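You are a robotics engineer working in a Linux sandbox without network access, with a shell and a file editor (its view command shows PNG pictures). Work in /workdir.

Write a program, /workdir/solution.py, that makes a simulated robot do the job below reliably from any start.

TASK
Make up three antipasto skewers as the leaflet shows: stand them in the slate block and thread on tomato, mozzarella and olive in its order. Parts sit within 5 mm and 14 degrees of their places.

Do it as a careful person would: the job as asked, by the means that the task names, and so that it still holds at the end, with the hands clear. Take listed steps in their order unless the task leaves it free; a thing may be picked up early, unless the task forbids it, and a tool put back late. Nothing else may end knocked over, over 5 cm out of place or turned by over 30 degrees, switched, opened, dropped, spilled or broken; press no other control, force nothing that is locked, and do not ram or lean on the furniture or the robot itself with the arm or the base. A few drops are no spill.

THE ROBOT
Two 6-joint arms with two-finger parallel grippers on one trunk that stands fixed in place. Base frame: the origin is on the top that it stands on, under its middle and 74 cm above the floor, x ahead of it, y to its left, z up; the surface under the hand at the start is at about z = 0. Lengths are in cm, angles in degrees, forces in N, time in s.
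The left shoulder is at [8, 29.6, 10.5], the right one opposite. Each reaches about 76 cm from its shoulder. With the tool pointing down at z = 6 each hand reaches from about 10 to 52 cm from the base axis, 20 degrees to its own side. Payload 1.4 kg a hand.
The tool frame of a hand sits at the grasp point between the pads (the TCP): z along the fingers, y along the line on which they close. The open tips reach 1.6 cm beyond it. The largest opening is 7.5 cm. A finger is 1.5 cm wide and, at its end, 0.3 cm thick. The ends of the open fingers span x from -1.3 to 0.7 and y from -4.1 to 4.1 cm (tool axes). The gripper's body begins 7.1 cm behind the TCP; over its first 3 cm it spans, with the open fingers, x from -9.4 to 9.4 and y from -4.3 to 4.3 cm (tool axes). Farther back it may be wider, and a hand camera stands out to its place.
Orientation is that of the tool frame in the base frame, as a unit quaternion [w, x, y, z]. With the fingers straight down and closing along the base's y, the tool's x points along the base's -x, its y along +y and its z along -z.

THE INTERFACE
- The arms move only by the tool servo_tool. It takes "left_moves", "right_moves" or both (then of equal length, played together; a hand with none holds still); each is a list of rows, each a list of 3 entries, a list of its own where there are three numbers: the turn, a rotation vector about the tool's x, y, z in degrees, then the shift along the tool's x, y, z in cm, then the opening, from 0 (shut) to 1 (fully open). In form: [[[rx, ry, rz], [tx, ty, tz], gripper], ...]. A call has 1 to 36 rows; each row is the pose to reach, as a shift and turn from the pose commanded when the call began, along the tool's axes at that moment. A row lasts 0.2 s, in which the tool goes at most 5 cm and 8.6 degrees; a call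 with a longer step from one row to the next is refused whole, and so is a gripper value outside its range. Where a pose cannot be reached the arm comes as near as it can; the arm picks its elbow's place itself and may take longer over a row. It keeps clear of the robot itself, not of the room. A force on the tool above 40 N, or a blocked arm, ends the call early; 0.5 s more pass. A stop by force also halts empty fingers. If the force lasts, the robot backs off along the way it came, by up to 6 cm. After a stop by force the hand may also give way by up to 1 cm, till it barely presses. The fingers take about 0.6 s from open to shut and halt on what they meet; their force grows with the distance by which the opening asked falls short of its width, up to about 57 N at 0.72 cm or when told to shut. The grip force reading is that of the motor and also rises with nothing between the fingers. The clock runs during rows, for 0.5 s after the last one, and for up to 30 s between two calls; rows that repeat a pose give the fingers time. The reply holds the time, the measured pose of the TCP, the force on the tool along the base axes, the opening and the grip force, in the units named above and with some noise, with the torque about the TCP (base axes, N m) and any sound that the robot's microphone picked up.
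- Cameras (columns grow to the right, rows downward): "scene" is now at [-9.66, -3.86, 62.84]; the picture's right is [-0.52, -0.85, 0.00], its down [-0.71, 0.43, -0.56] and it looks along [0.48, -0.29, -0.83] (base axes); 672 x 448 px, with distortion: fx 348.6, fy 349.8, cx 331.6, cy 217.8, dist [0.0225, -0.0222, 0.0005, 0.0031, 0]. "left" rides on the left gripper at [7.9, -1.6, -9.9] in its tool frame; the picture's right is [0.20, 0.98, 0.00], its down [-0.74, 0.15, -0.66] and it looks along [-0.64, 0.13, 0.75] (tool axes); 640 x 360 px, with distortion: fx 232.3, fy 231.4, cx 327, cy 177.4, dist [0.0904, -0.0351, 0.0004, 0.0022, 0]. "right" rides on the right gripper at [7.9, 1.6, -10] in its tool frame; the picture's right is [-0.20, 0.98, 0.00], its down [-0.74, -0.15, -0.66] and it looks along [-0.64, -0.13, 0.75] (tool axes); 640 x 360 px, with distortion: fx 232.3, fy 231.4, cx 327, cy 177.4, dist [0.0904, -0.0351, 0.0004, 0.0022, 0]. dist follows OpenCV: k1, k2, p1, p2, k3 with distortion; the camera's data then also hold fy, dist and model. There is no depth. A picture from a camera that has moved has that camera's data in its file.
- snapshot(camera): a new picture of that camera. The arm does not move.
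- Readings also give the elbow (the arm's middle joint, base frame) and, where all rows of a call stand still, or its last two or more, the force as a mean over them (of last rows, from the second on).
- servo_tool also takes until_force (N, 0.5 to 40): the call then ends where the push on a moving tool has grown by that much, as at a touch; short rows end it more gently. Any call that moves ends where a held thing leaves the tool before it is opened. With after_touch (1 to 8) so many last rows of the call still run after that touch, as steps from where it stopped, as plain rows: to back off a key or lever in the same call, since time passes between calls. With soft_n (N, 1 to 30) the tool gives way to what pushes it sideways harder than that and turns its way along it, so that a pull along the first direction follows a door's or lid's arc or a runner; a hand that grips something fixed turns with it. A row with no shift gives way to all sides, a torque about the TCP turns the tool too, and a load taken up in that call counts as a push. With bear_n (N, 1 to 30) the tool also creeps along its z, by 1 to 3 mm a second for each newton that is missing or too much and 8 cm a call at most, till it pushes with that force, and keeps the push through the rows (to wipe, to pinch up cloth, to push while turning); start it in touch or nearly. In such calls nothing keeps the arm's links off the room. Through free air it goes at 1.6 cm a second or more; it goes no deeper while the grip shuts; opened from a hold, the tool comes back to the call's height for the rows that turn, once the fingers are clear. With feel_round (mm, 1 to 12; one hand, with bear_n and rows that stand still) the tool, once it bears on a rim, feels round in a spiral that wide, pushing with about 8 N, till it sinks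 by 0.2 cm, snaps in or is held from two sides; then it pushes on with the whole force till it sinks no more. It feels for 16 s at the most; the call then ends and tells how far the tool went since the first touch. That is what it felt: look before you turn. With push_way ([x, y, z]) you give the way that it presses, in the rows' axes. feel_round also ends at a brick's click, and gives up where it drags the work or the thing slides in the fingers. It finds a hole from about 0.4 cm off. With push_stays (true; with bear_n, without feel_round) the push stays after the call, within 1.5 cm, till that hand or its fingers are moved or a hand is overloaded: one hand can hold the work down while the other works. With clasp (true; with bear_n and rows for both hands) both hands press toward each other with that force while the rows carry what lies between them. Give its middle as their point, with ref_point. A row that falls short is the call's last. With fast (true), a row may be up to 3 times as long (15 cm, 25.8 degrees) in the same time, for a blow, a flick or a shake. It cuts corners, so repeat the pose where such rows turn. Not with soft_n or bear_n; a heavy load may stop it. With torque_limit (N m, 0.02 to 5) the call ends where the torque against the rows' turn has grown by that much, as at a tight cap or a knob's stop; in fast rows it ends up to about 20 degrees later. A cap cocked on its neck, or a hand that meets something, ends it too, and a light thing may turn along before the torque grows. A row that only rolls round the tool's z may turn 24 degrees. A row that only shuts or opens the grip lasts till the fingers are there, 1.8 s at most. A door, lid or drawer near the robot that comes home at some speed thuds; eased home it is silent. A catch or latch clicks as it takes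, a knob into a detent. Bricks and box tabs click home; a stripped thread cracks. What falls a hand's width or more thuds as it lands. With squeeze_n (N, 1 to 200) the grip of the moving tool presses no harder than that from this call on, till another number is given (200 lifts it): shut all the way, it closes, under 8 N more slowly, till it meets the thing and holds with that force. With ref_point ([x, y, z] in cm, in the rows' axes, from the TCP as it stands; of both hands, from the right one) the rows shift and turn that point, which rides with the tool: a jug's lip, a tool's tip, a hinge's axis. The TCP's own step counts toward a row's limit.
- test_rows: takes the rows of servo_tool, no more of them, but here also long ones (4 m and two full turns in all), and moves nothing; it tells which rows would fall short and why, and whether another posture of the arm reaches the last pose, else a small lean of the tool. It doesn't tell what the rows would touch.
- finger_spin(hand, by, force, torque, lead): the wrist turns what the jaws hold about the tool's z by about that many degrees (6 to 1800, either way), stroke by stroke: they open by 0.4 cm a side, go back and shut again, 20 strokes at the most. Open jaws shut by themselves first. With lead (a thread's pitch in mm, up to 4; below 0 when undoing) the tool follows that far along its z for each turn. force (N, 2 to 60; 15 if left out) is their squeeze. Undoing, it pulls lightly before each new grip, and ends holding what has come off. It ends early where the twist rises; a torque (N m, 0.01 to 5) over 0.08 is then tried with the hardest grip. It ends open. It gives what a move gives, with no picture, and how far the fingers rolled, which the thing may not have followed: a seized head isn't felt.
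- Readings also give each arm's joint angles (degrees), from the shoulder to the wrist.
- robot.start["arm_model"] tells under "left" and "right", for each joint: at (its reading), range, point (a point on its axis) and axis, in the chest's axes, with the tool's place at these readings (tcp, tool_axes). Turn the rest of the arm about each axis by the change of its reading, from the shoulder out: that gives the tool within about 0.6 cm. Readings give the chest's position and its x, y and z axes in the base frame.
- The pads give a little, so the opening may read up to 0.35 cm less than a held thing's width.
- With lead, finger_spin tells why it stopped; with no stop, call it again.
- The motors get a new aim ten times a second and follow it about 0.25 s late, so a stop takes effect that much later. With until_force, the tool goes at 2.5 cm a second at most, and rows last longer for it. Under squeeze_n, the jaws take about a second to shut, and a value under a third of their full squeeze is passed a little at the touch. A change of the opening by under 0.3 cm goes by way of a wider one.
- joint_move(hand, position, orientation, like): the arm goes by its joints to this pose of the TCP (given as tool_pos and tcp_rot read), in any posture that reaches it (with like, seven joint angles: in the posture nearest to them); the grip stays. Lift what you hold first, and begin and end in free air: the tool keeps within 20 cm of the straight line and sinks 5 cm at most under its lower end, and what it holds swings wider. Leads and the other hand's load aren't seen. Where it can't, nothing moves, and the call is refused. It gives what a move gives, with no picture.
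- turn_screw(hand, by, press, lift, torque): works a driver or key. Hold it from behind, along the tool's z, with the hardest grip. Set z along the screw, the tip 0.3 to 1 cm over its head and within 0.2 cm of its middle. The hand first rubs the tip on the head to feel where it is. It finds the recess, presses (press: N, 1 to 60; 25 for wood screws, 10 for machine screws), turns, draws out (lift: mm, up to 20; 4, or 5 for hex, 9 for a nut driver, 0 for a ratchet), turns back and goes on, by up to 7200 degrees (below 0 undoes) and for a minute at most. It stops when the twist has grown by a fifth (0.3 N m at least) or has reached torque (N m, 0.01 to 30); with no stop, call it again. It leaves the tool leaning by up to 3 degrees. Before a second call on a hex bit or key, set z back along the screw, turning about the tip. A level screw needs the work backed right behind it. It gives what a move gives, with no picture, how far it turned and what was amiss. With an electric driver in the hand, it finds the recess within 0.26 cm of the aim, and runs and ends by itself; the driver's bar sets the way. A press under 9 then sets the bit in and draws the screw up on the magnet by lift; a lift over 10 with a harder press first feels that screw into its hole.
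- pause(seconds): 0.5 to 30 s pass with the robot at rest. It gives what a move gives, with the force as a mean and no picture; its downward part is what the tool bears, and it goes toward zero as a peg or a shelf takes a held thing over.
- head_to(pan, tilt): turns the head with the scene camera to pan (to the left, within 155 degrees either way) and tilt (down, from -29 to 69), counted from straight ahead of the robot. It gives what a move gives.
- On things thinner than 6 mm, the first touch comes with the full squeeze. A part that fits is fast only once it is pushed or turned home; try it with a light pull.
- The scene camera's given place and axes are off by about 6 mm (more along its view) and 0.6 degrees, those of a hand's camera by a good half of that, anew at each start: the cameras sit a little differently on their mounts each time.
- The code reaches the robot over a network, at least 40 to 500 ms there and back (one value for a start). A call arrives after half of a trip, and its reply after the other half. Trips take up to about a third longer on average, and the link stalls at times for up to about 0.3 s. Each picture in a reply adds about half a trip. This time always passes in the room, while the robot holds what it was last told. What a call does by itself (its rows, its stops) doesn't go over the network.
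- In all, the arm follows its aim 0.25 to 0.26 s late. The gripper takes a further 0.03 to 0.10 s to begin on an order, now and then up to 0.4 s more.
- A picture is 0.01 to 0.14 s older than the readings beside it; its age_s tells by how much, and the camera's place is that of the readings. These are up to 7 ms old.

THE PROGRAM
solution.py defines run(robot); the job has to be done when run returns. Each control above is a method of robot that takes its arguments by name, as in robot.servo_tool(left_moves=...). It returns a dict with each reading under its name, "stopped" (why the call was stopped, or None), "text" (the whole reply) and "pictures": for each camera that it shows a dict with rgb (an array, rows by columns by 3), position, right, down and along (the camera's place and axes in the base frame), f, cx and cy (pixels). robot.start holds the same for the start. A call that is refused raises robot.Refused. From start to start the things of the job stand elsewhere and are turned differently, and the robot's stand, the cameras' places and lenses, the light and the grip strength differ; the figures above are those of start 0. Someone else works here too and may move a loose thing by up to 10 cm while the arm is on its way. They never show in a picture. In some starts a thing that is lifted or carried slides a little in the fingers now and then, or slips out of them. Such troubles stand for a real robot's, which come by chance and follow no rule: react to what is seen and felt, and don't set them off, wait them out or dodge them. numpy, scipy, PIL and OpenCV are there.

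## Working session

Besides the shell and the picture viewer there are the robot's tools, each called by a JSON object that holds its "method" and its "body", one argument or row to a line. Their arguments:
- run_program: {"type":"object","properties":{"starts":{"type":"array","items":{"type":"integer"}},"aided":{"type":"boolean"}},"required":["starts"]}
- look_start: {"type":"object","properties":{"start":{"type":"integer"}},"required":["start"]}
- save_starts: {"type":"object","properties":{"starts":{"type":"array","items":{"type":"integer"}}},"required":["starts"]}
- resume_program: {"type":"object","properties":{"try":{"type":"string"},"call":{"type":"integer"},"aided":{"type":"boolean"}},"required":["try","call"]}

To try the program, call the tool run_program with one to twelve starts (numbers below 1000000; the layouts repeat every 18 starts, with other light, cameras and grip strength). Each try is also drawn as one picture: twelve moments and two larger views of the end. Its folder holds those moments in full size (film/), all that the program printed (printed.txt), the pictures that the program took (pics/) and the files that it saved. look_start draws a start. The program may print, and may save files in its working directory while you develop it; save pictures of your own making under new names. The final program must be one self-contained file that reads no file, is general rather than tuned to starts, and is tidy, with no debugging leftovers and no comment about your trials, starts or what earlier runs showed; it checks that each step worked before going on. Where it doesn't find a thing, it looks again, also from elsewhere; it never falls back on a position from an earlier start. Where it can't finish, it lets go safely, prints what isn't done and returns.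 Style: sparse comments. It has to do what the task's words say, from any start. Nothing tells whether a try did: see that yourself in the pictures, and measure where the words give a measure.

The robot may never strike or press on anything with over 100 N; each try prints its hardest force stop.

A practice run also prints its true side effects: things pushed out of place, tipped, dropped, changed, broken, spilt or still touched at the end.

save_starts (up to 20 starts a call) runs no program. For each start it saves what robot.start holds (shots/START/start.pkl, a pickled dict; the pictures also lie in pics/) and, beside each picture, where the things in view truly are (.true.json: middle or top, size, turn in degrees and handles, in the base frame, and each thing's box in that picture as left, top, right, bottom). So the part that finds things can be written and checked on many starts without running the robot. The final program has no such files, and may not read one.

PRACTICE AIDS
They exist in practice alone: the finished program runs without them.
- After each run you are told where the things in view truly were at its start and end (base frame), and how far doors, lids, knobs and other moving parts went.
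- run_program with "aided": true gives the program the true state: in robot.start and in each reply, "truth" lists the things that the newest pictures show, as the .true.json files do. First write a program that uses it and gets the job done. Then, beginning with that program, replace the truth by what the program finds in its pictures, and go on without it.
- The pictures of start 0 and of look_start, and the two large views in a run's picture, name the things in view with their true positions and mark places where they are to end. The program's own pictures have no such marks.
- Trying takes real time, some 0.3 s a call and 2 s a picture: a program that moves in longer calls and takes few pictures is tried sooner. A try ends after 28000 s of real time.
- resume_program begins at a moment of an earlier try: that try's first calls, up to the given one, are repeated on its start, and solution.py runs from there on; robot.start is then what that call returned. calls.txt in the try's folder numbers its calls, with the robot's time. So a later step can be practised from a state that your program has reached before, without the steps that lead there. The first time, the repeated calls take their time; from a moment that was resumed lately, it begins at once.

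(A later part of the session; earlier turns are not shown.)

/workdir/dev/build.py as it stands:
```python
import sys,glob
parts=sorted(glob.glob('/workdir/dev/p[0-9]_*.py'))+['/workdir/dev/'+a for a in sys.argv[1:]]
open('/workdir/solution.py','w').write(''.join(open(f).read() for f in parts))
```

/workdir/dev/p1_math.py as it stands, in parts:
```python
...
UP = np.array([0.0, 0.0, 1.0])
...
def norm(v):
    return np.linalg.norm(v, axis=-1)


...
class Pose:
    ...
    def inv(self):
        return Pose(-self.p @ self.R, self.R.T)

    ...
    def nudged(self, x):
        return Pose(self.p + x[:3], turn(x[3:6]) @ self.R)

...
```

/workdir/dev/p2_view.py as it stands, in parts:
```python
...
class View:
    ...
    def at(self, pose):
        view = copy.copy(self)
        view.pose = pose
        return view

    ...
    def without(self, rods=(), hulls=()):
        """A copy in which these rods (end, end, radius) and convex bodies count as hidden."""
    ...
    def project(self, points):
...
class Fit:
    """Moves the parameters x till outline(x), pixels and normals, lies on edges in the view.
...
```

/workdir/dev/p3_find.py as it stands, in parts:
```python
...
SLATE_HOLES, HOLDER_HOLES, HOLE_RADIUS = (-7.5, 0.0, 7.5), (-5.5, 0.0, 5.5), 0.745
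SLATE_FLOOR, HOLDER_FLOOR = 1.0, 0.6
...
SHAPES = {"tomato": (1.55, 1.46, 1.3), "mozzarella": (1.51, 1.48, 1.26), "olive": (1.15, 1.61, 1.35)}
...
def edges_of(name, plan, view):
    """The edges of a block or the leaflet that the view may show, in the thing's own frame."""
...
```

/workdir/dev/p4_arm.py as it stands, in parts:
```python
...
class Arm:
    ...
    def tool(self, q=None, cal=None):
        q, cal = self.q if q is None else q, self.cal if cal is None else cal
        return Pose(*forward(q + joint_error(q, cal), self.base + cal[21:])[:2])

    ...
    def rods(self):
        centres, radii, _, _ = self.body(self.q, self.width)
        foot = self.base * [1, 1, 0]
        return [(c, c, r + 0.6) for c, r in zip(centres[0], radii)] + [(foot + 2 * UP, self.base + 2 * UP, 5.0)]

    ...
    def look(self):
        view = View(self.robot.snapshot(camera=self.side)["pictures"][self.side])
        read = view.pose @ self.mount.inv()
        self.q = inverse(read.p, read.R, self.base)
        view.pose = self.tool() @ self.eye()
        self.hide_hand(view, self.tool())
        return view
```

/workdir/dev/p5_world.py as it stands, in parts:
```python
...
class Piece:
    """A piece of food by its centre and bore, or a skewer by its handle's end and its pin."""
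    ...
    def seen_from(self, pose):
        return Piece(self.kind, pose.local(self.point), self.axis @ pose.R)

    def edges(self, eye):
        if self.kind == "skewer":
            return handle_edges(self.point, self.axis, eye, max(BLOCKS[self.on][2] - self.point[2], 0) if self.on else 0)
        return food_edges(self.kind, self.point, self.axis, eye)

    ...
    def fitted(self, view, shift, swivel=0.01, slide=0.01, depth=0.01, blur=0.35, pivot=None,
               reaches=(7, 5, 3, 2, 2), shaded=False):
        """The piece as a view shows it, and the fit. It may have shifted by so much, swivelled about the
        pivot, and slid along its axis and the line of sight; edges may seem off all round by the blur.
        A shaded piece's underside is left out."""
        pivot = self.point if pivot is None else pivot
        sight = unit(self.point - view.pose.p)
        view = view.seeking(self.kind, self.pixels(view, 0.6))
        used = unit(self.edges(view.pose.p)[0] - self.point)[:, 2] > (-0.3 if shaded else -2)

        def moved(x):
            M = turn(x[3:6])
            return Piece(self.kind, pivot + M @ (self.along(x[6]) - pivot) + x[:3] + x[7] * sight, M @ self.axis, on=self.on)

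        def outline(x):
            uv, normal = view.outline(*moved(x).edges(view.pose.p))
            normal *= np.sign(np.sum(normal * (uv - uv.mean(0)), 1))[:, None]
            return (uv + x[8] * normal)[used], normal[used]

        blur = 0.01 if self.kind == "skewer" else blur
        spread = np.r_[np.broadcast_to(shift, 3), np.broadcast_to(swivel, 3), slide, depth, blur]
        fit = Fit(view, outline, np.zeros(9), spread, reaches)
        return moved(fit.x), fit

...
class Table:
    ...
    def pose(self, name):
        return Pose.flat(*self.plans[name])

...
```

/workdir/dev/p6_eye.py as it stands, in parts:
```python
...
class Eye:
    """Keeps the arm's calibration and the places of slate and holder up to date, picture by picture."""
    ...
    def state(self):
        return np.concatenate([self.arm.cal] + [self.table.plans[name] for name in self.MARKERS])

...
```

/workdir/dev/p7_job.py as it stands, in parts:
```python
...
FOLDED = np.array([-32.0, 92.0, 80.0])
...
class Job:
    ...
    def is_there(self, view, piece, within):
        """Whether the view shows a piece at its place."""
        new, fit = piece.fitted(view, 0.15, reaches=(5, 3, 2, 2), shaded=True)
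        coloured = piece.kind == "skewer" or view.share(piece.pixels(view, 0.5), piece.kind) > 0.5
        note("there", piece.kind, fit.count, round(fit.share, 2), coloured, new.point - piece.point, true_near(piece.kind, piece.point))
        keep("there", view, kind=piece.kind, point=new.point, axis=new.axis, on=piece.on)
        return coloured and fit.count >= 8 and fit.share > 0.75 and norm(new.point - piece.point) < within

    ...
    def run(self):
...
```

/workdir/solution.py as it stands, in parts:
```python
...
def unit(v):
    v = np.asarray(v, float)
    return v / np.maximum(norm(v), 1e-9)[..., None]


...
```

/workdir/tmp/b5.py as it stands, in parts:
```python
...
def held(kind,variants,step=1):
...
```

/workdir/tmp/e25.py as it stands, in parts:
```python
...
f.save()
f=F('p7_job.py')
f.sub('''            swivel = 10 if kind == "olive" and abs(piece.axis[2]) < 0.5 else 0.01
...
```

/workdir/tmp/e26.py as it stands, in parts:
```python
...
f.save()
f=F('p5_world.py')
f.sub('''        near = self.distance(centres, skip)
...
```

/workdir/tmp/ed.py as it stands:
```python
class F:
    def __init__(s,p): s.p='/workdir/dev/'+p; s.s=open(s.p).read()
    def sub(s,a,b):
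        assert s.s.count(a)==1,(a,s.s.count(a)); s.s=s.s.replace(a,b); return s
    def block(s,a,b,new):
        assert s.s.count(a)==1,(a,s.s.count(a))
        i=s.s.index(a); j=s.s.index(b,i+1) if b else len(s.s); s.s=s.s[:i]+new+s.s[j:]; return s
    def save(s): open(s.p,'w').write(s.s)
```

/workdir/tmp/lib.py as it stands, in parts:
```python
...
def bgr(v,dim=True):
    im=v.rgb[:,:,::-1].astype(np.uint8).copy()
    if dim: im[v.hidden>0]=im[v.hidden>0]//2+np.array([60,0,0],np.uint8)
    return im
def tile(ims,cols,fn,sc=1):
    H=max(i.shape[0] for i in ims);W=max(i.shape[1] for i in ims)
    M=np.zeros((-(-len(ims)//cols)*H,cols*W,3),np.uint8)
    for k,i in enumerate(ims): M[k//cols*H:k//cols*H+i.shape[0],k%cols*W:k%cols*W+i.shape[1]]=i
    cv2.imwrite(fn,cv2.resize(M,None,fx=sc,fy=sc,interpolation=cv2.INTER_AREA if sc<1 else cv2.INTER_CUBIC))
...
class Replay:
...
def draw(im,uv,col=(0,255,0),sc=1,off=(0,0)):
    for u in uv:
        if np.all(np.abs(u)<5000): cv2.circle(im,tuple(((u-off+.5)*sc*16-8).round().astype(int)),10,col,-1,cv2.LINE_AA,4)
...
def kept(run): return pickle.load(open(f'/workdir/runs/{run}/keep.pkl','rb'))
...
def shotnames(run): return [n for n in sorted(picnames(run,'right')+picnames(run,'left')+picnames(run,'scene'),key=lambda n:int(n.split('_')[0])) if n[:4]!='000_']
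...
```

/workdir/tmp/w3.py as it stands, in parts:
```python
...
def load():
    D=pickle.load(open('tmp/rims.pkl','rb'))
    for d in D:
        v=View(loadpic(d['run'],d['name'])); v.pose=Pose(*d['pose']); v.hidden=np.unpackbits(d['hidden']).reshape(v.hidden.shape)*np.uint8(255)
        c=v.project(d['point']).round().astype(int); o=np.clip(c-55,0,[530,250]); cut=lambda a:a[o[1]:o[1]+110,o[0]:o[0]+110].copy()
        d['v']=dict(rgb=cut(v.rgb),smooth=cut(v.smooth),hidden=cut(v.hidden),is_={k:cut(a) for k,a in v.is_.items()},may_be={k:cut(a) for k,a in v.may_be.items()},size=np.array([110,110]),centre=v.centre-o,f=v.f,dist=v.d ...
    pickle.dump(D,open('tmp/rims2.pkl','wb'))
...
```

```bash
cd /workdir && cat > tmp/e_a.py <<'EOF'
from ed import F
F('p5_world.py').sub('''used = unit(self.edges(view.pose.p)[0] - self.point)[:, 2] > (-0.3 if shaded else -2)''','''used = unit(self.edges(view.pose.p)[0] - self.point)[:, 2] > -0.3 if shaded else slice(None)''').save()
F('p7_job.py').sub('''new, fit = piece.fitted(view, 0.15, reaches=(5, 3, 2, 2), shaded=True)''','''new, fit = piece.fitted(view, 0.15, reaches=(5, 3, 2, 2), shaded=piece.kind != "skewer")''').save()
EOF
PYTHONPATH=$PYTHONPATH:tmp python3 tmp/e_a.py; python3 dev/build.py xbase.py; grep -n "shaded" solution.py; cat runs/026_start133/out.txt | cut -c1-200 | head -120
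```

```text
826:               reaches=(7, 5, 3, 2, 2), shaded=False):
829:        A shaded piece's underside is left out."""
833:        used = unit(self.edges(view.pose.p)[0] - self.point)[:, 2] > -0.3 if shaded else slice(None)
900:                                                                 reaches=(5, 3, 2, 2), shaded=kind == "mozzarella")
1372:                                                             depth=0.3, blur=0.6, shaded=not lying)
1385:        new, fit = piece.fitted(view, 0.15, reaches=(5, 3, 2, 2), shaded=piece.kind != "skewer")
6 find leaflet [ -1.5  -52.5  135.75] 0.58 [ -0.53 -51.55 137.34] 0.91 74
16 find leaflet [ -1.5  -57.5  149.75] 0.5 [ -0.7  -58.12 148.37] 0.31 27
16 find slate [ 27.5 -29.5 136. ] 0.88 [ 27.44 -29.69 135.24] 0.96 173
16     anchor 0 0 [0. 0. 0.]
16     anchor 129 134 [0.02 0.03 0.05]
16     anchor 117 130 [-0.01  0.32  0.14]
19     anchor 93 102 [-0.05  0.24 -0.17]
22     anchor 124 134 [-0.01  0.25  0.09]
22 find leaflet [  0.   -52.5  140.25] 0.54 [ -0.57 -51.81 137.31] 0.96 71
22 find holder [ 11.  -13.5 136. ] 0.83 [ 10.93 -13.31 135.2 ] 0.98 56
22 find board [ 43.  -48.5  44. ] 0.91 [ 42.94 -48.62  45.13] 0.9 146
25     sight slate 120 120 1.8
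25     sight holder 48 48 0.7
28     sight slate 151 151 0.7
31     sight slate 188 176 2.2
31     sight holder 87 81 0.7
34       searched slate 170 152 [0.3  0.5  0.17]
34     sight slate 170 152 4.2
34       searched holder 85 84 [ 0.44  0.32 -0.49]
34     sight holder 85 84 3.1
34       audit slate [ 0.58 -0.04] 0.7 leaflet [ 0.14 -0.58] -0.3 [3, 3, 3]
35   grasp skewer [ 7.36 -9.39  0.6 ] lean 15.0 pitch 15.0 yaw 0.0 2.14
37     sight holder 53 53 2.6
37       audit slate [0.64 0.  ] 0.7 leaflet [ 0.14 -0.58] -0.3 [3, 3, 3]
37 track skewer 33 33 True [0.03 0.04 0.  ] [ 7.42 -9.33  0.6 ] 0.0 (array([ 7.1, -9.2,  7.3]), 0)
39     sight holder 57 57 2.5
39       audit slate [0.68 0.05] 0.9 leaflet [ 0.14 -0.58] -0.3 [3, 3, 3]
39 track skewer 32 33 True [0.   0.02 0.  ] [ 7.43 -9.3   0.6 ] 0.0 (array([ 7.1, -9.2,  7.3]), 0)
43     sight holder 43 42 1.9
43   regard skewer 0.93 39 moved [ 0.04  0.1  -0.03] depth -0.05 at [2.09 0.06 9.16] 0.13
50       searched slate 46 32 [-0.28 -0.79 -0.63]
50     sight slate 46 32 4.7
50   regard skewer 0.95 40 moved [-0.01  0.04  0.01] depth 0.02 at [2.08 0.1  9.16] 0.17
50 align [0.23 0.01 0.14] 
55       searched slate 39 16 [ 0.14 -0.24  0.01]
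55     sight slate 39 16 1.6
55   regard skewer 0.93 39 moved [ 0.   -0.01 -0.  ] depth -0.0 at [2.08 0.08 9.16] 0.17
55 SETBACK the slate is no longer where it was
60       searched slate 39 13 [ 0.11 -0.06  0.06]
60     sight slate 39 13 1.2
60   regard skewer 0.98 41 moved [-0.02  0.    0.01] depth 0.05 at [2.06 0.08 9.17] 0.17
60 SETBACK the slate is no longer where it was
66       searched slate 39 11 [ 0.09 -0.02  0.08]
66     sight slate 39 11 1.3
66   regard skewer 0.93 39 moved [ 0.01 -0.01  0.  ] depth -0.01 at [2.07 0.08 9.17] 0.17
66 SETBACK the slate is no longer where it was
71       searched slate 34 13 [ 0.11 -0.09  0.05]
71     sight slate 34 13 1.2
71   regard skewer 0.95 40 moved [ 0. -0. -0.] depth -0.01 at [2.08 0.08 9.17] 0.17
71 SETBACK the slate is no longer where it was
79       searched slate 43 32 [-0.28 -0.81 -0.64]
79     sight slate 43 32 4.8
79   regard skewer 0.9 38 moved [ 0.  0. -0.] depth -0.0 at [2.08 0.08 9.17] 0.17
79 align [-0.03 -0.04 -0.03] 
81       searched slate 35 15 [ 0.07 -0.    0.08]
81     sight slate 35 15 0.9
81 Traceback (most recent call last):
  File "solution.py", line 1860, in run
    Job(SPY).run()
    ~~~~~~~~~~~~^^
  File "solution.py", line 1796, in run
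    self.place(*steps[0])
    ~~~~~~~~~~^^^^^^^^^^^
  File "solution.py", line 1753, in place
    self.stand(hole) if kind == "skewer" else self.thread(hole)
    ~~~~~~~~~~^^^^^^
  File "solution.py", line 1644, in stand
    seen, fit = max((s.fitted(view, 0.1, slide=0.2, reaches=(4, 3, 2, 2)) for s in starts), key=lambda f: f[1].share)
                ~~~^^^^^^^^^^^^^^^^^^^^^^^^^^^^^^^^^^^^^^^^^^^^^^^^^^^^^^^^^^^^^^^^^^^^^^^^^^^^^^^^^^^^^^^^^^^^^^^^^^
  File "solution.py", line 1644, in <genexpr>
    seen, fit = max((s.fitted(view, 0.1, slide=0.2, reaches=(4, 3, 2, 2)) for s in starts), key=lambda f: f[1].share)
                     ~~~~~~~~^^^^^^^^^^^^^^^^^^^^^^^^^^^^^^^^^^^^^^^^^^^^
  File "solution.py", line 846, in fitted
    fit = Fit(view, outline, np.zeros(9), spread, reaches)
  File "solution.py", line 296, in __init__
    uv, normal = outline(x)
                 ~~~~~~~^^^
  File "solution.py", line 842, in outline
    return (uv + x[8] * normal)[used], normal[used]
           ~~~~~~~~~~~~~~~~~~~~^^^^^^
IndexError: boolean index did not match indexed array along axis 0; size of axis is 33 but size of corresponding boolean axis is 42

81 cpu 39.647343709000005 pictures 22
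```

```bash
cd /workdir && cat tmp/v6.py; cat tmp/v4.py; cat tmp/lib.py; ls runs/026_start133/pics | head -50; PYTHONPATH=$PYTHONPATH:tmp python3 tmp/v6.py 026/133:34,50,55,79 1.5 2
```

```text
from lib import *
# run:n,run:n ... [scale] [cols]  whole shots
ims=[]
for a in sys.argv[1].split(','):
    run,n=a.split(':'); run=run.replace('/','_start'); n=int(n)
    T=pickle.load(open(f'/workdir/runs/{run}/truths.pkl','rb')); calls=[n for n,_ in T]
    i=int(np.argmin(np.abs(np.array(calls)-n))); name=shotnames(run)[i]
    K=[k for k in kept(run) if k['shot']==i+1]
    v=keptview(run,K[0]) if K else View(loadpic(run,name)); im=cv2.resize(bgr(v),(640,360)) if not K else bgr(v)
    for k in K: draw(im,v.project(Piece(k['kind'],k['point'],k['axis'],on=k.get('on')).edges(v.pose.p)[0]))
    cv2.putText(im,'%s:%d'%(run[9:],calls[i]),(4,20),0,.7,(0,255,255),2); ims.append(im)
tile(ims,int(sys.argv[3]) if len(sys.argv)>3 else 2,'tmp/a.png',float(sys.argv[2]) if len(sys.argv)>2 else 1)
from lib import *
def mkjob(s):
    job=Job(Fake(s)); job.table=table=truetable(s)
    for a in job.arms: a.q=np.r_[a.q[0],FOLDED,a.q[4:]]
    job.arm,other=sorted(job.arms,key=lambda arm:norm(table.pose('slate').p-arm.base)); job.mover=Mover(job.arm,other,table)
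    table.pieces=[Piece('skewer',table.pose('holder')([x,0,HOLDER_FLOOR]),on='holder') for x in HOLDER_HOLES]
    for t in things(s):
        for k in SHAPES:
            if k in t['name'] and 'tub' not in t['name'] and 'jar' not in t['name']: table.pieces.append(Piece(k,t['centre']))
    return job
if __name__=='__main__':
  for s in (0,1,4,5,6,7):
    job=mkjob(s); arm=job.arm; slate=job.table.pose('slate').p; holder=job.table.pose('holder').p
    out=[]
    for point,distance,yaw,pitch in [(slate, 34, 0, 15), (slate, 29, -55, 15), (slate, 29, 55, 15), ((slate + holder) / 2, 31, 0, 30)]:
      for down in (-.33,-.55,0):
        yaws, pitches = grid(YAWS, np.arange(-10, 56, 5.0))
        R = attitude(heading(point - arm.base) + yaws, pitches)
        q = arm.solve(point - R @ arm.mount(distance * unit([0, down, 1])), R)
        room = job.mover.room(q)
        k = np.argmax(np.minimum(room, 2) - np.hypot(yaws - yaw, pitches - pitch) / 100)
        out.append('%.1f/%d/%d'%(room[k],yaws[k],pitches[k]))
      out.append('|')
    print(s,*out)
import sys,os,json,pickle,glob,time; sys.path.insert(0,'/workdir/dev')
for f in sorted(glob.glob('/workdir/dev/p[0-9]_*.py')): exec(compile(open(f).read(),f,'exec'))
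np.set_printoptions(precision=2, suppress=True, linewidth=170)
class Fake:
    def __init__(s,n): s.start=pickle.load(open(f'/workdir/shots/{n}/start.pkl','rb'))
def things(s):
    T={}
    for c in ('scene','left','right'):
        for t in json.load(open(f'/workdir/shots/{s}/pics/000_{c}.true.json'))['things']: T[(t['name'],tuple(t['centre']))]=t
    return list(T.values())
def bgr(v,dim=True):
    im=v.rgb[:,:,::-1].astype(np.uint8).copy()
    if dim: im[v.hidden>0]=im[v.hidden>0]//2+np.array([60,0,0],np.uint8)
    return im
def tile(ims,cols,fn,sc=1):
    H=max(i.shape[0] for i in ims);W=max(i.shape[1] for i in ims)
    M=np.zeros((-(-len(ims)//cols)*H,cols*W,3),np.uint8)
    for k,i in enumerate(ims): M[k//cols*H:k//cols*H+i.shape[0],k%cols*W:k%cols*W+i.shape[1]]=i
    cv2.imwrite(fn,cv2.resize(M,None,fx=sc,fy=sc,interpolation=cv2.INTER_AREA if sc<1 else cv2.INTER_CUBIC))
def note(*a): pass
def loadpic(run,name):
    j=json.load(open(f'/workdir/runs/{run}/pics/{name}.json')); j['rgb']=cv2.imread(f'/workdir/runs/{run}/pics/{name}.png')[:,:,::-1]
    return j
def picnames(run,side): return sorted(os.path.basename(f)[:-4] for f in glob.glob(f'/workdir/runs/{run}/pics/*_{side}.png'))
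class Replay:
    def __init__(s,run):
        s.run=run; n=int(run.split('start')[1]); s.num=n
        s.start=pickle.load(open(f'/workdir/shots/{n}/start.pkl','rb'))
    def snapshot(s,camera): return {'pictures':{camera:loadpic(s.run,s.name)}}
def truetable(s):
    T={t['name']:t for t in things(s)}; table=Table()
    for n,k in(('slate','slate block'),('board','beech board'),('leaflet','leaflet')):
        if k in T: table.plans[n]=np.array([*T[k]['centre'][:2],T[k]['yaw']])
    sk=[t for t in things(s) if 'skewer' in t['name']]
    sg=1 if not sk else np.sign(table.pose('slate').local(sk[0]['centre'])[0])
    table.plans['holder']=np.r_[table.pose('slate')([23*sg,0,0])[:2],table.plans['slate'][2]]
    return table
def draw(im,uv,col=(0,255,0),sc=1,off=(0,0)):
    for u in uv:
        if np.all(np.abs(u)<5000): cv2.circle(im,tuple(((u-off+.5)*sc*16-8).round().astype(int)),10,col,-1,cv2.LINE_AA,4)
import functools
@functools.cache
def kept(run): return pickle.load(open(f'/workdir/runs/{run}/keep.pkl','rb'))
@functools.cache
def shotnames(run): return [n for n in sorted(picnames(run,'right')+picnames(run,'left')+picnames(run,'scene'),key=lambda n:int(n.split('_')[0])) if n[:4]!='000_']
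def keptview(run,k):
    v=View(loadpic(run,shotnames(run)[k['shot']-1])); v.pose=Pose(*k['pose'])
    if 'hidden' in k: v.hidden=np.unpackbits(k['hidden']).reshape(v.hidden.shape)*np.uint8(255)
    return v
000_left.json
000_left.png
000_right.json
000_right.png
000_scene.json
000_scene.png
002_scene.json
002_scene.png
004_scene.json
004_scene.png
006_scene.json
006_scene.png
014_scene.json
014_scene.png
016_scene.json
016_scene.png
018_scene.json
018_scene.png
022_scene.json
022_scene.png
025_scene.json
025_scene.png
029_right.json
029_right.png
033_right.json
033_right.png
036_right.json
036_right.png
040_right.json
040_right.png
044_right.json
044_right.png
046_right.json
046_right.png
051_right.json
051_right.png
060_right.json
060_right.png
067_right.json
067_right.png
073_right.json
073_right.png
080_right.json
080_right.png
086_right.json
086_right.png
096_right.json
096_right.png
098_right.json
098_right.pngTraceback (most recent call last):
  File "/workdir/tmp/v6.py", line 5, in <module>
    run,n=a.split(':'); run=run.replace('/','_start'); n=int(n)
    ^^^^^
ValueError: not enough values to unpack (expected 2, got 1)
```

```bash
cd /workdir && PYTHONPATH=$PYTHONPATH:tmp python3 tmp/v6.py 026/133:34,026/133:50,026/133:55,026/133:79 1.4 2
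```

```text
(no output)
```

View /workdir/tmp/a.png

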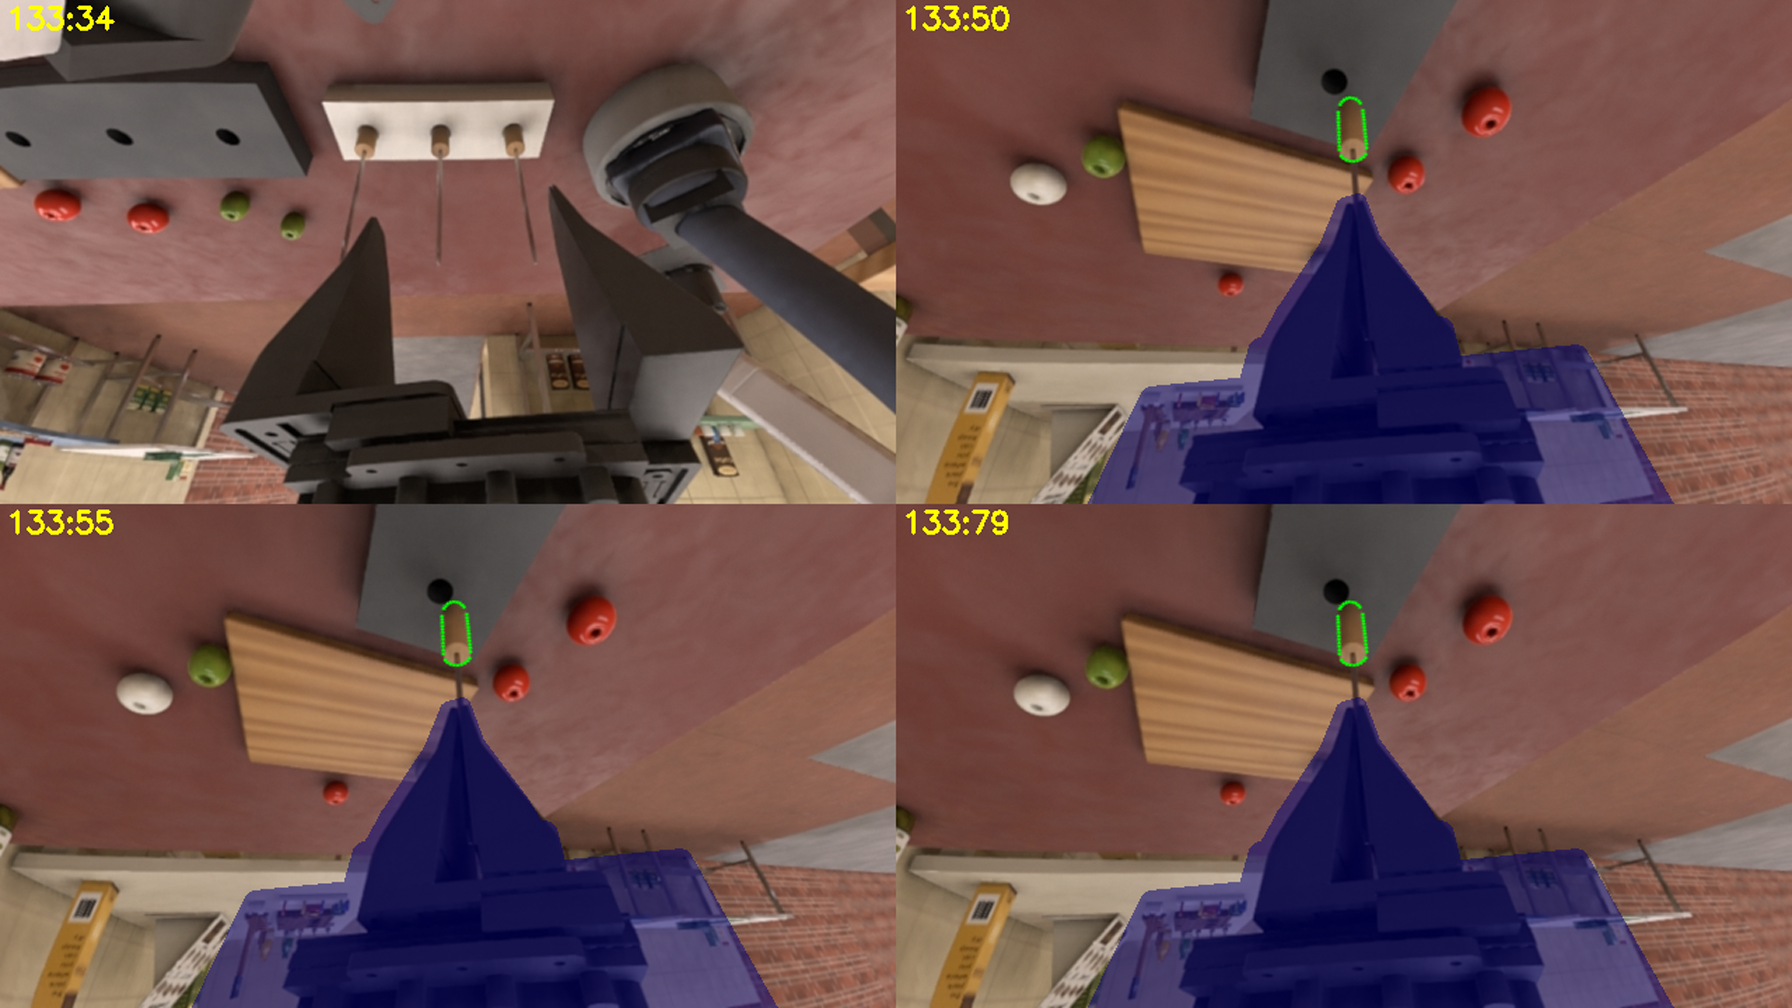

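{"method": "save_starts", "body": {
  "starts": [133,126,128,129,130,132,136,138,139,140]
}}

```text
shots/133: start.pkl, pics/000_scene.true.json, pics/000_right.true.json, pics/000_left.true.json
shots/126: start.pkl, pics/000_scene.true.json, pics/000_right.true.json, pics/000_left.true.json
shots/128: start.pkl, pics/000_scene.true.json, pics/000_right.true.json, pics/000_left.true.json
shots/129: start.pkl, pics/000_scene.true.json, pics/000_right.true.json, pics/000_left.true.json
shots/130: start.pkl, pics/000_scene.true.json, pics/000_right.true.json, pics/000_left.true.json
shots/132: start.pkl, pics/000_scene.true.json, pics/000_right.true.json, pics/000_left.true.json
shots/136: start.pkl, pics/000_scene.true.json, pics/000_right.true.json, pics/000_left.true.json
shots/138: start.pkl, pics/000_scene.true.json, pics/000_right.true.json, pics/000_left.true.json
shots/139: start.pkl, pics/000_scene.true.json, pics/000_right.true.json, pics/000_left.true.json
shots/140: start.pkl, pics/000_scene.true.json, pics/000_right.true.json, pics/000_left.true.json
```

```bash
cd /workdir && ls shots | tr '\n' ' '; ls runs | tr '\n' ' ' | tail -c 1500; for s in 126 128 129 130 132 136 138 139 140; do echo == $s; grep -E "sight|searched|align|SETBACK|down" runs/026_start$s/out.txt | cut -c1-110 | tr '\n' '|' | sed 's/  */ /g'; echo; done
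```

```text
0 1 10 1002 11 112 113 115 118 12 120 125 126 128 129 13 130 132 133 136 138 139 14 140 15 16 17 18 2 20 3 35 4 5 5003 6 7 8 9 002_start1 003_start0 004_start0 005_start0 007_start0 007_start18 007_start6 008_start0 008_start6 009_start0 010_start0 011_start0 011_start6 012_start11 012_start17 012_start4 012_start5 012_start7 012_start9 013_start0 014_start0 014_start2 014_start6 014_start9 015_start0 015_start2 015_start6 015_start9 016_start0 017_start0 017_start1 017_start2 017_start3 017_start4 017_start5 018_start1 019_start0 019_start2 019_start5 019_start7 020_start2 021_start108 021_start111 021_start112 021_start113 021_start114 021_start115 021_start118 021_start120 021_start125 023_start112 023_start125 024_start109 024_start116 024_start117 024_start119 024_start121 024_start122 024_start123 024_start124 024_start125 024_start131 025_start7 026_start126 026_start128 026_start129 026_start130 026_start132 026_start133 026_start136 026_start138 026_start139 026_start140 == 126
25 sight slate 179 178 2.4|25 sight holder 63 62 1.6|28 searched slate 152 152 [-0.57 -0.16 0.04]|28 sight slate 152 152 3.2|28 sight holder 79 77 0.4|31 sight slate 177 177 1.9|31 sight holder 90 90 0.7|34 sight slate 112 112 2.1|34 sight holder 52 52 0.9|37 sight holder 15 15 0.8|37 SETBACK something is in the way of the skewer|49 sight slate 9 9 1.1|49 sight holder 82 82 1.3|51 sight holder 34 34 1.0|56 sight holder 27 27 0.9|62 sight slate 42 42 1.0|62 sight holder 93 93 0.9|62 align [ 0.04 -0.03 0.03] |64 sight slate 35 35 0.6|64 sight holder 94 94 1.0|
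== 128
25 searched slate 180 180 [-0.94 0.46 0.1 ]|25 sight slate 180 180 2.0|25 sight holder 24 23 1.6|28 sight slate 145 145 1.7|28 sight holder 81 80 3.0|31 sight slate 178 178 1.3|31 sight holder 87 87 1.2|34 sight slate 171 170 1.6|34 sight holder 73 72 0.5|37 sight holder 33 33 0.7|39 sight holder 30 30 0.3|44 sight holder 22 22 0.1|51 sight slate 39 39 0.6|51 sight holder 95 86 1.1|51 align [-0.02 -0.08 0.06] |56 sight slate 37 37 0.7|56 sight holder 94 85 0.9|56 align [ 0.01 0.03 -0.1 ] |58 sight slate 33 33 0.3|58 sight holder 96 87 0.8|
== 129
25 sight slate 189 188 1.3|25 sight holder 48 45 0.5|28 sight slate 148 148 1.6|28 sight holder 79 79 0.8|31 sight slate 185 185 1.8|31 sight holder 80 80 1.8|34 sight slate 72 72 1.7|34 sight holder 53 48 1.0|37 sight holder 33 33 0.9|39 sight holder 33 33 0.6|43 sight holder 20 20 1.4|47 sight slate 41 41 1.2|47 sight holder 95 87 1.2|47 align [ 0.02 -0.02 0.19] |49 sight slate 34 34 0.8|49 sight holder 95 95 0.7|
== 130
25 sight slate 126 126 1.0|25 sight holder 18 18 0.3|28 sight slate 179 178 1.8|28 sight holder 52 52 0.5|31 sight slate 152 152 2.5|34 sight slate 85 85 2.8|34 sight holder 71 71 1.7|37 sight slate 18 18 0.6|37 sight holder 90 90 2.8|39 sight slate 12 12 0.6|39 sight holder 82 82 1.8|44 sight holder 69 69 1.1|49 sight slate 82 82 1.4|49 sight holder 93 93 1.3|49 align [-0.01 -0.17 -0.03] |54 sight slate 85 85 0.9|54 sight holder 93 93 0.7|54 align [-0.07 0.04 -0.03] |59 sight slate 86 86 0.5|59 sight holder 93 92 0.5|59 align [-0.03 0.08 0.04] |61 sight slate 86 86 0.8|61 sight holder 93 93 0.5|61 align [-0.07 -0.07 -0.17] |64 sight slate 85 85 0.5|64 sight holder 92 91 0.6|64 align [-0.01 0.02 -0.06] |66 sight slate 88 88 0.6|66 sight holder 93 92 0.5|
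== 132
25 searched slate 192 191 [-0.75 -0.4 0.02]|25 sight slate 192 191 1.3|25 sight holder 12 12 0.3|28 sight slate 185 185 1.1|28 sight holder 84 84 0.8|31 sight slate 146 146 1.5|34 sight slate 144 144 2.1|34 sight holder 45 45 1.1|37 sight slate 202 201 3.0|37 sight holder 65 65 0.5|39 sight slate 191 191 2.0|39 sight holder 52 52 0.5|43 sight slate 196 196 1.3|43 sight holder 38 38 0.5|50 sight slate 157 156 1.1|50 align [0.14 0.03 0.02] |55 sight slate 157 156 0.7|55 align [ 0.07 -0. 0.09] |57 sight slate 158 156 0.6|57 align [-0.01 -0.03 -0.02] |59 sight slate 171 167 0.7|
== 136
25 sight slate 173 172 1.3|25 sight holder 26 26 0.2|28 sight slate 147 147 1.3|28 sight holder 79 79 1.2|31 sight slate 179 179 2.0|31 sight holder 84 84 1.1|34 sight slate 93 93 1.7|34 sight holder 55 55 0.7|37 sight holder 15 15 1.0|39 sight holder 14 14 0.5|44 sight holder 12 12 1.3|51 sight slate 39 39 1.2|51 sight holder 83 83 0.7|51 align [-0. 0.02 0.14] |53 sight slate 33 33 0.8|53 sight holder 81 81 0.7|
== 138
25 searched slate 171 170 [-0.34 0.58 -0.24]|25 sight slate 171 170 2.3|25 sight holder 11 11 1.2|28 sight slate 143 143 2.0|28 sight holder 77 77 1.5|31 sight slate 182 182 1.9|31 sight holder 80 79 1.8|34 sight slate 56 56 1.9|34 searched holder 53 39 [-0. -0.02 -0.05]|34 sight holder 53 39 0.5|37 sight holder 78 75 1.9|39 sight holder 29 29 1.5|44 sight holder 19 19 0.4|51 sight slate 40 40 1.1|51 sight holder 93 90 1.3|51 align [-0.02 -0.08 -0.02] |56 sight slate 40 40 0.7|56 sight holder 93 91 0.6|56 align [-0.09 0.07 0.02] |61 sight slate 42 42 0.9|61 sight holder 92 90 1.2|61 align [ 0.11 -0.1 0.19] |64 sight slate 38 38 0.7|64 sight holder 91 84 1.4|64 align [-0. 0.01 -0.1 ] |66 sight slate 34 34 0.3|66 sight holder 92 89 0.8|
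== 139
25 searched slate 179 178 [ 0.92 -0.87 0.22]|25 sight slate 179 178 1.9|25 sight holder 59 52 1.1|28 sight slate 154 154 1.2|28 sight holder 78 78 2.9|31 sight slate 186 186 2.0|31 sight holder 71 71 1.7|34 sight slate 118 117 2.1|34 sight holder 41 41 0.2|37 sight holder 80 77 1.2|39 sight holder 32 32 0.6|44 sight holder 21 21 1.2|51 sight slate 40 40 1.2|51 sight holder 94 94 0.6|51 align [ 0.2 -0.05 0.2 ] |53 sight slate 40 40 1.1|53 sight holder 95 95 0.6|53 align [0. 0.02 0.14] |55 sight slate 34 34 0.8|55 sight holder 95 95 0.5|
== 140
25 searched slate 169 168 [ 0.44 -0.04 -0.23]|25 sight slate 169 168 2.0|25 sight holder 69 67 0.5|28 sight slate 150 150 2.1|28 sight holder 72 72 0.4|31 sight slate 183 183 1.3|31 sight holder 81 81 0.7|34 sight slate 65 65 2.5|34 sight holder 25 25 0.6|37 sight holder 16 16 1.3|39 sight holder 17 17 0.8|44 sight holder 10 10 1.3|51 sight slate 41 41 1.2|51 sight holder 81 81 1.0|51 align [0. 0.06 0.01] |56 sight slate 42 42 0.8|56 sight holder 83 83 0.7|56 align [-0.06 -0.03 0.03] |58 sight slate 36 36 0.6|58 sight holder 83 83 0.7|
```

```bash
cd /workdir && cat > tmp/r1.py <<'EOF'
from lib import *
import re
# replay hand pictures through Eye:  run [upto] [draw calls]
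def replay(run,upto=10**9,show=(),verbose=True):
    R=Replay(run); job=Job(R); table=job.table
    for l in open(f'/workdir/runs/{run}/out.txt'):
        m=re.match(r'\d+ find (slate|holder) \[.*?\] \S+ \[(.*?)\]',l)
        if m: table.plans[m[1]]=np.array(m[2].split(),float)
    arm,other=sorted(job.arms,key=lambda arm:norm(table.pose('slate').p-arm.base))
    other.q=np.r_[other.q[0],FOLDED,other.q[4:]]
    eye=Eye(arm,table); T=pickle.load(open(f'/workdir/runs/{run}/truths.pkl','rb')); ims=[]
    table.pieces=[Piece('skewer',table.pose('holder')([x,0,HOLDER_FLOOR]),on='holder') for x in HOLDER_HOLES]
    K={k['shot']:k for k in kept(run) if k['tag']=='held'}
    for i,((n,_),name) in enumerate(zip(T,shotnames(run))):
        if 'scene' in name or n>upto: continue
        R.name=name; held=None
        if i+1 in K:
            k=K[i+1]; held=Piece(k['kind'],k['point'],k['axis']).seen_from(Pose(*k['tool'])); arm.width=.15 if k['kind']=='skewer' else 2.8
        cal=arm.cal.copy()
        globals()['CALL']=n
        v=eye.look(held)
        if verbose: print(n,'q',arm.q.round(),'cal',arm.cal[:9],'slate',table.plans['slate'],v.sighted)
        if n in show:
            im=cv2.resize(bgr(v),None,fx=2,fy=2,interpolation=cv2.INTER_CUBIC)
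            for name in Eye.MARKERS: draw(im,v.project(table.pose(name)(edges_of(name,table.plans[name],v)[0])),sc=2)
            ims.append(im)
    if ims: tile(ims,1,'tmp/a.png')
    return job,eye
if __name__=='__main__':
    import lib
    lib.note=lambda *a: print('     ',*a)
    replay(sys.argv[1].replace('/','_start'),int(sys.argv[2]),[int(a) for a in sys.argv[3:]])
EOF
PYTHONPATH=$PYTHONPATH:tmp python3 tmp/r1.py 026/133 56 34 50
```

```text
          sight slate 120 120 1.8
          sight holder 48 48 0.8
25 q [-31. -20. 111.  82.  29. 101.] cal [-0.02  0.05  0.01 -0.34  2.06  0.56  0.03  0.07  0.01] slate [ 27.26 -29.63 135.27] {'slate': True, 'holder': None}
          sight slate 151 151 0.7
28 q [  7. -14. 108.  83.  -6.  54.] cal [-0.04  0.03  0.01 -0.42  2.38  0.54  0.02  0.05 -0.02] slate [ 27.45 -29.56 135.31] {'slate': True, 'holder': None}
          sight slate 188 175 2.2
          sight holder 86 80 0.7
31 q [ -0. -15. 108.  84.   1. -61.] cal [-0.22  0.15 -0.02 -0.86  2.58  0.11 -0.01  0.06  0.  ] slate [ 27.39 -29.57 135.47] {'slate': True, 'holder': True}
            searched slate 170 152 [0.32 0.49 0.14]
          sight slate 170 152 4.1
            searched holder 85 84 [ 0.46  0.31 -0.48]
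          sight holder 85 84 3.0
34 q [ 88. -30. 117.  81. -11.  30.] cal [-0.72  0.02  0.16 -0.31  2.42 -0.99 -0.44  0.69  0.25] slate [ 27.79 -29.34 135.68] {'slate': True, 'holder': True}
          sight holder 53 53 2.6
37 q [ 88. -22. 110.  76.  -3.   2.] cal [-0.79  0.12  0.18 -0.31  2.43 -1.16 -0.31  1.08  0.41] slate [ 27.86 -29.3  135.76] {'slate': None, 'holder': True}
          sight holder 57 57 2.6
39 q [ 88. -21. 120.  64.  -4.   2.] cal [-0.89  0.27  0.06 -0.23  2.47 -1.39 -0.14  1.34  0.5 ] slate [ 27.9  -29.26 135.86] {'slate': None, 'holder': True}
          sight holder 44 43 1.9
43 q [ 87. -18. 113.  70.  -3.   2.] cal [-0.9   0.37  0.07 -0.28  2.47 -1.41 -0.04  1.47  0.56] slate [ 27.91 -29.22 135.92] {'slate': None, 'holder': True}
            searched slate 46 32 [-0.27 -0.78 -0.62]
          sight slate 46 32 4.8
50 q [ -8.  -6. 108.  61.  -3.   2.] cal [-0.9   0.37  0.07 -0.28  2.47 -1.41 -0.04  1.47  0.56] slate [ 27.91 -29.22 135.92] {'slate': None, 'holder': None}
            searched slate 37 16 [ 0.05 -0.2  -0.05]
          sight slate 37 16 1.1
55 q [ -8.  -6. 109.  61.  -3.   2.] cal [-0.9   0.37  0.07 -0.28  2.47 -1.41 -0.04  1.47  0.56] slate [ 27.91 -29.22 135.92] {'slate': False, 'holder': None}
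```

View /workdir/tmp/a.png

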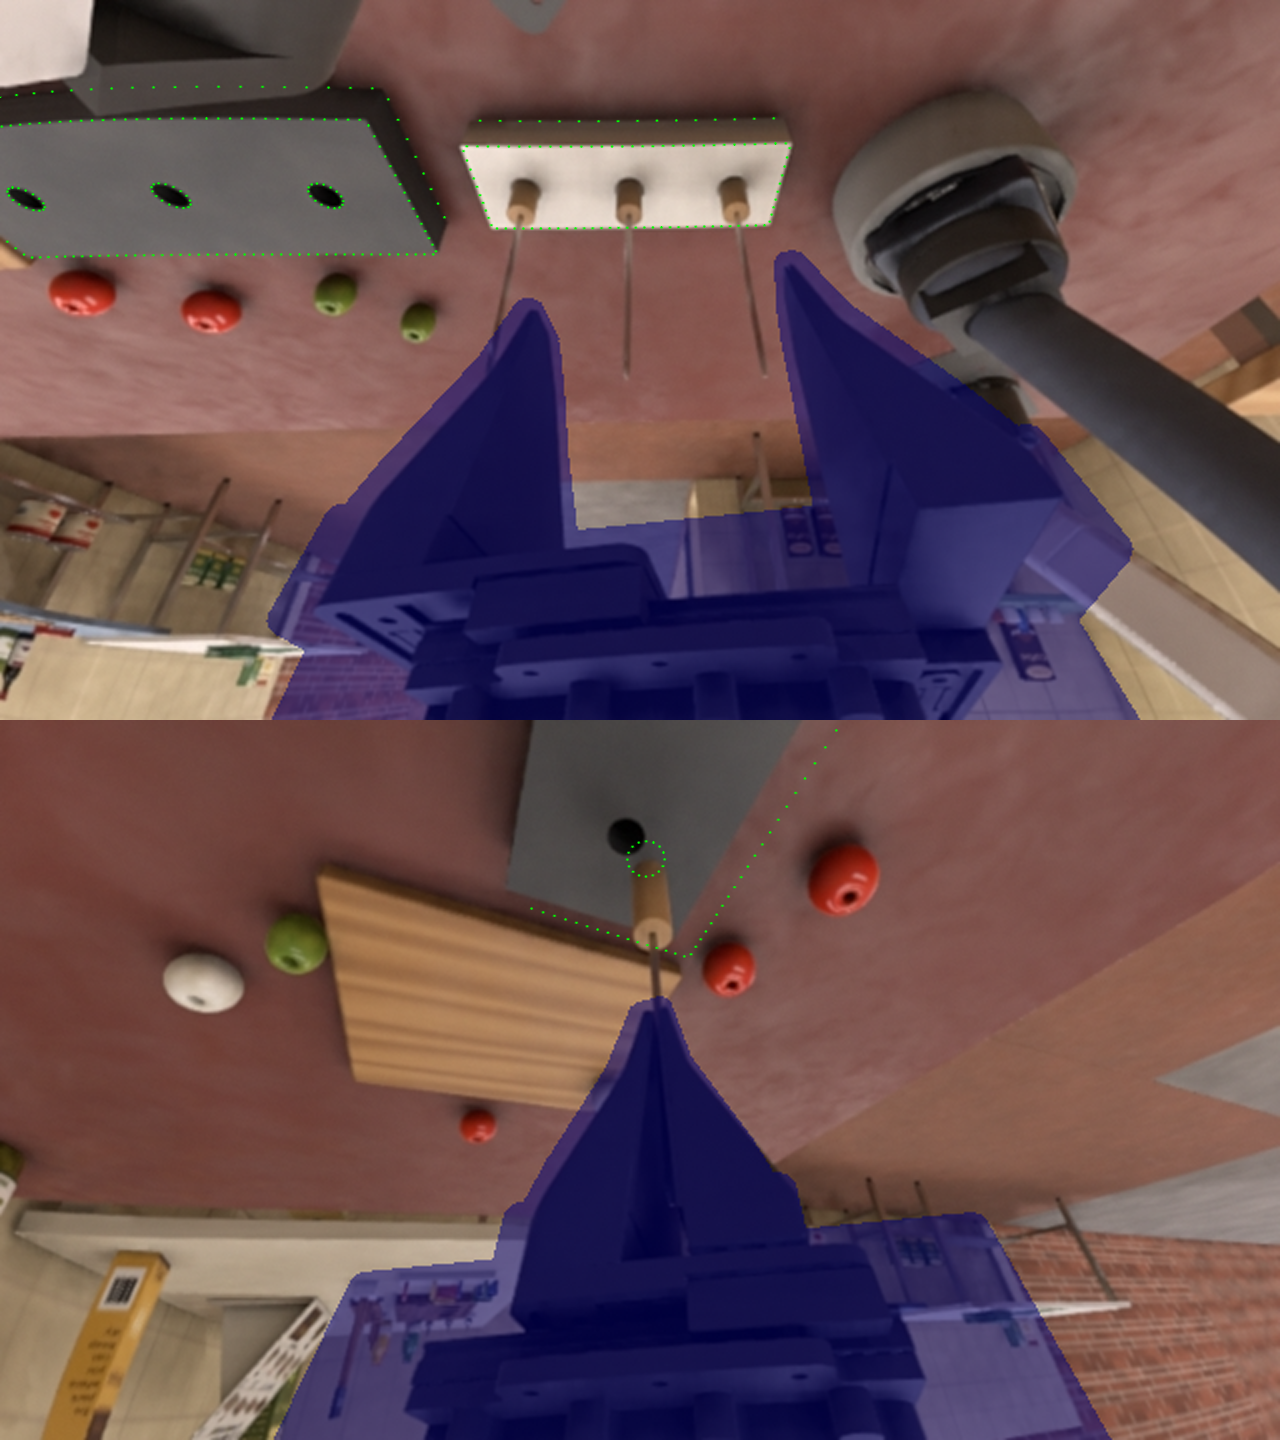

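```bash
cd /workdir && cat > tmp/r2.py <<'EOF'
from lib import *
import re,r1
from multiprocessing import Pool
# collect per-picture camera poses relative to slate/holder with information matrices
def collect(run):
    if not os.path.exists('/workdir/shots/'+run.split('start')[1]): return run,None
    R=Replay(run); job=Job(R); table=job.table
    for l in open(f'/workdir/runs/{run}/out.txt'):
        m=re.match(r'\d+ find (slate|holder) \[.*?\] \S+ \[(.*?)\]',l)
        if m: table.plans[m[1]]=np.array(m[2].split(),float)
    arm,other=sorted(job.arms,key=lambda arm:norm(table.pose('slate').p-arm.base))
    eye=Eye(arm,table); T=pickle.load(open(f'/workdir/runs/{run}/truths.pkl','rb')); out=[]
    K={k['shot']:k for k in kept(run) if k['tag']=='held'}
    truth=None; lastq=None
    for i,((n,tr),name) in enumerate(zip(T,shotnames(run))):
        tr=tr['things'] if isinstance(tr,dict) else tr
        for t in tr or []:
            if t['name']=='slate block': truth=np.r_[t['centre'][:2],t['yaw']]
        if 'scene' in name: continue
        R.name=name; held=None; arm.width=5
        if i+1 in K:
            k=K[i+1]; held=Piece(k['kind'],k['point'],k['axis']).seen_from(Pose(*k['tool'])); arm.width=.15 if k['kind']=='skewer' else 2.8
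        table.pieces=[Piece('skewer' if 'skewer' in t['name'] else t['name'],np.array(t['centre'])-('skewer' in t['name'])*6.7*UP) for t in tr if t['name'] in('skewer',*SHAPES)]
        eye.cov[:6,:6]+=np.eye(6)*(0.0 if lastq is None else .1**2)
        v=eye.look(held)
        if lastq is not None and np.abs(arm.q-lastq).max()<1.0: continue
        lastq=arm.q.copy()
        clear=v.without([rod for p in table.pieces+([held.seen_from(arm.tool().inv())] if held else []) for rod in p.rods()])
        for m in Eye.MARKERS:
            pts,tan=edges_of(m,table.plans[m],v); rel=table.pose(m).inv()@v.pose
            f=Fit(clear,lambda x:clear.at(rel.nudged(x)).outline(pts,tan),np.zeros(6),[1,1,1,3,3,3],(4,3,2,2))
            if f.count>=25 and f.share>.85:
                p=rel.nudged(f.x); out.append(dict(n=n,q=arm.q.copy(),m=m,p=p.p,R=p.R,H=np.linalg.inv(f.cov)-np.diag(1/np.array([1,1,1,3,3,3.])**2)*.999,held=held is not None))
    return run,dict(obs=out,truth=truth,base=arm.base,mount=(arm.mount.p,arm.mount.R),x=eye.state())
if __name__=='__main__':
    runs=[os.path.basename(d) for d in sorted(glob.glob('/workdir/runs/02[1346]_start*'))]
    with Pool(2) as P: D={r:d for r,d in P.map(collect,runs,1) if d}
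    pickle.dump(D,open('/workdir/tmp/obs.pkl','wb')); print({r:len(d['obs']) for r,d in D.items()})
EOF
echo ok
```

```text
ok
```

{"method": "save_starts", "body": {
  "starts": [108,109,111,114,116,117,119,121,122,123,124,131]
}}

```text
shots/108: start.pkl, pics/000_scene.true.json, pics/000_right.true.json, pics/000_left.true.json
shots/109: start.pkl, pics/000_scene.true.json, pics/000_right.true.json, pics/000_left.true.json
shots/111: start.pkl, pics/000_scene.true.json, pics/000_right.true.json, pics/000_left.true.json
shots/114: start.pkl, pics/000_scene.true.json, pics/000_right.true.json, pics/000_left.true.json
shots/116: start.pkl, pics/000_scene.true.json, pics/000_right.true.json, pics/000_left.true.json
shots/117: start.pkl, pics/000_scene.true.json, pics/000_right.true.json, pics/000_left.true.json
shots/119: start.pkl, pics/000_scene.true.json, pics/000_right.true.json, pics/000_left.true.json
shots/121: start.pkl, pics/000_scene.true.json, pics/000_right.true.json, pics/000_left.true.json
shots/122: start.pkl, pics/000_scene.true.json, pics/000_right.true.json, pics/000_left.true.json
shots/123: start.pkl, pics/000_scene.true.json, pics/000_right.true.json, pics/000_left.true.json
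shots/124: start.pkl, pics/000_scene.true.json, pics/000_right.true.json, pics/000_left.true.json
shots/131: start.pkl, pics/000_scene.true.json, pics/000_right.true.json, pics/000_left.true.json
```

```bash
cd /workdir && sed -i 's/^    import lib$/    import lib/' tmp/r1.py && time OMP_NUM_THREADS=1 OPENBLAS_NUM_THREADS=1 PYTHONPATH=$PYTHONPATH:tmp python3 tmp/r2.py
```

```text
Still running in the background as job /tmp/bash_jobs.1000/2609e0a2ce13 (pid 7605).
```

```bash
cd /workdir; cat /tmp/bash_jobs.1000/2609e0a2ce13/stdout /tmp/bash_jobs.1000/2609e0a2ce13/stderr; cat /tmp/bash_jobs.1000/2609e0a2ce13/rc; ps aux | grep r2.py | head; ls -la tmp/obs.pkl
```

```text
agent     7634  0.0  0.0   4320  2616 ?        S    01:32   0:00 grep r2.pycat: /tmp/bash_jobs.1000/2609e0a2ce13/rc: No such file or directory
ls: cannot access 'tmp/obs.pkl': No such file or directory
```

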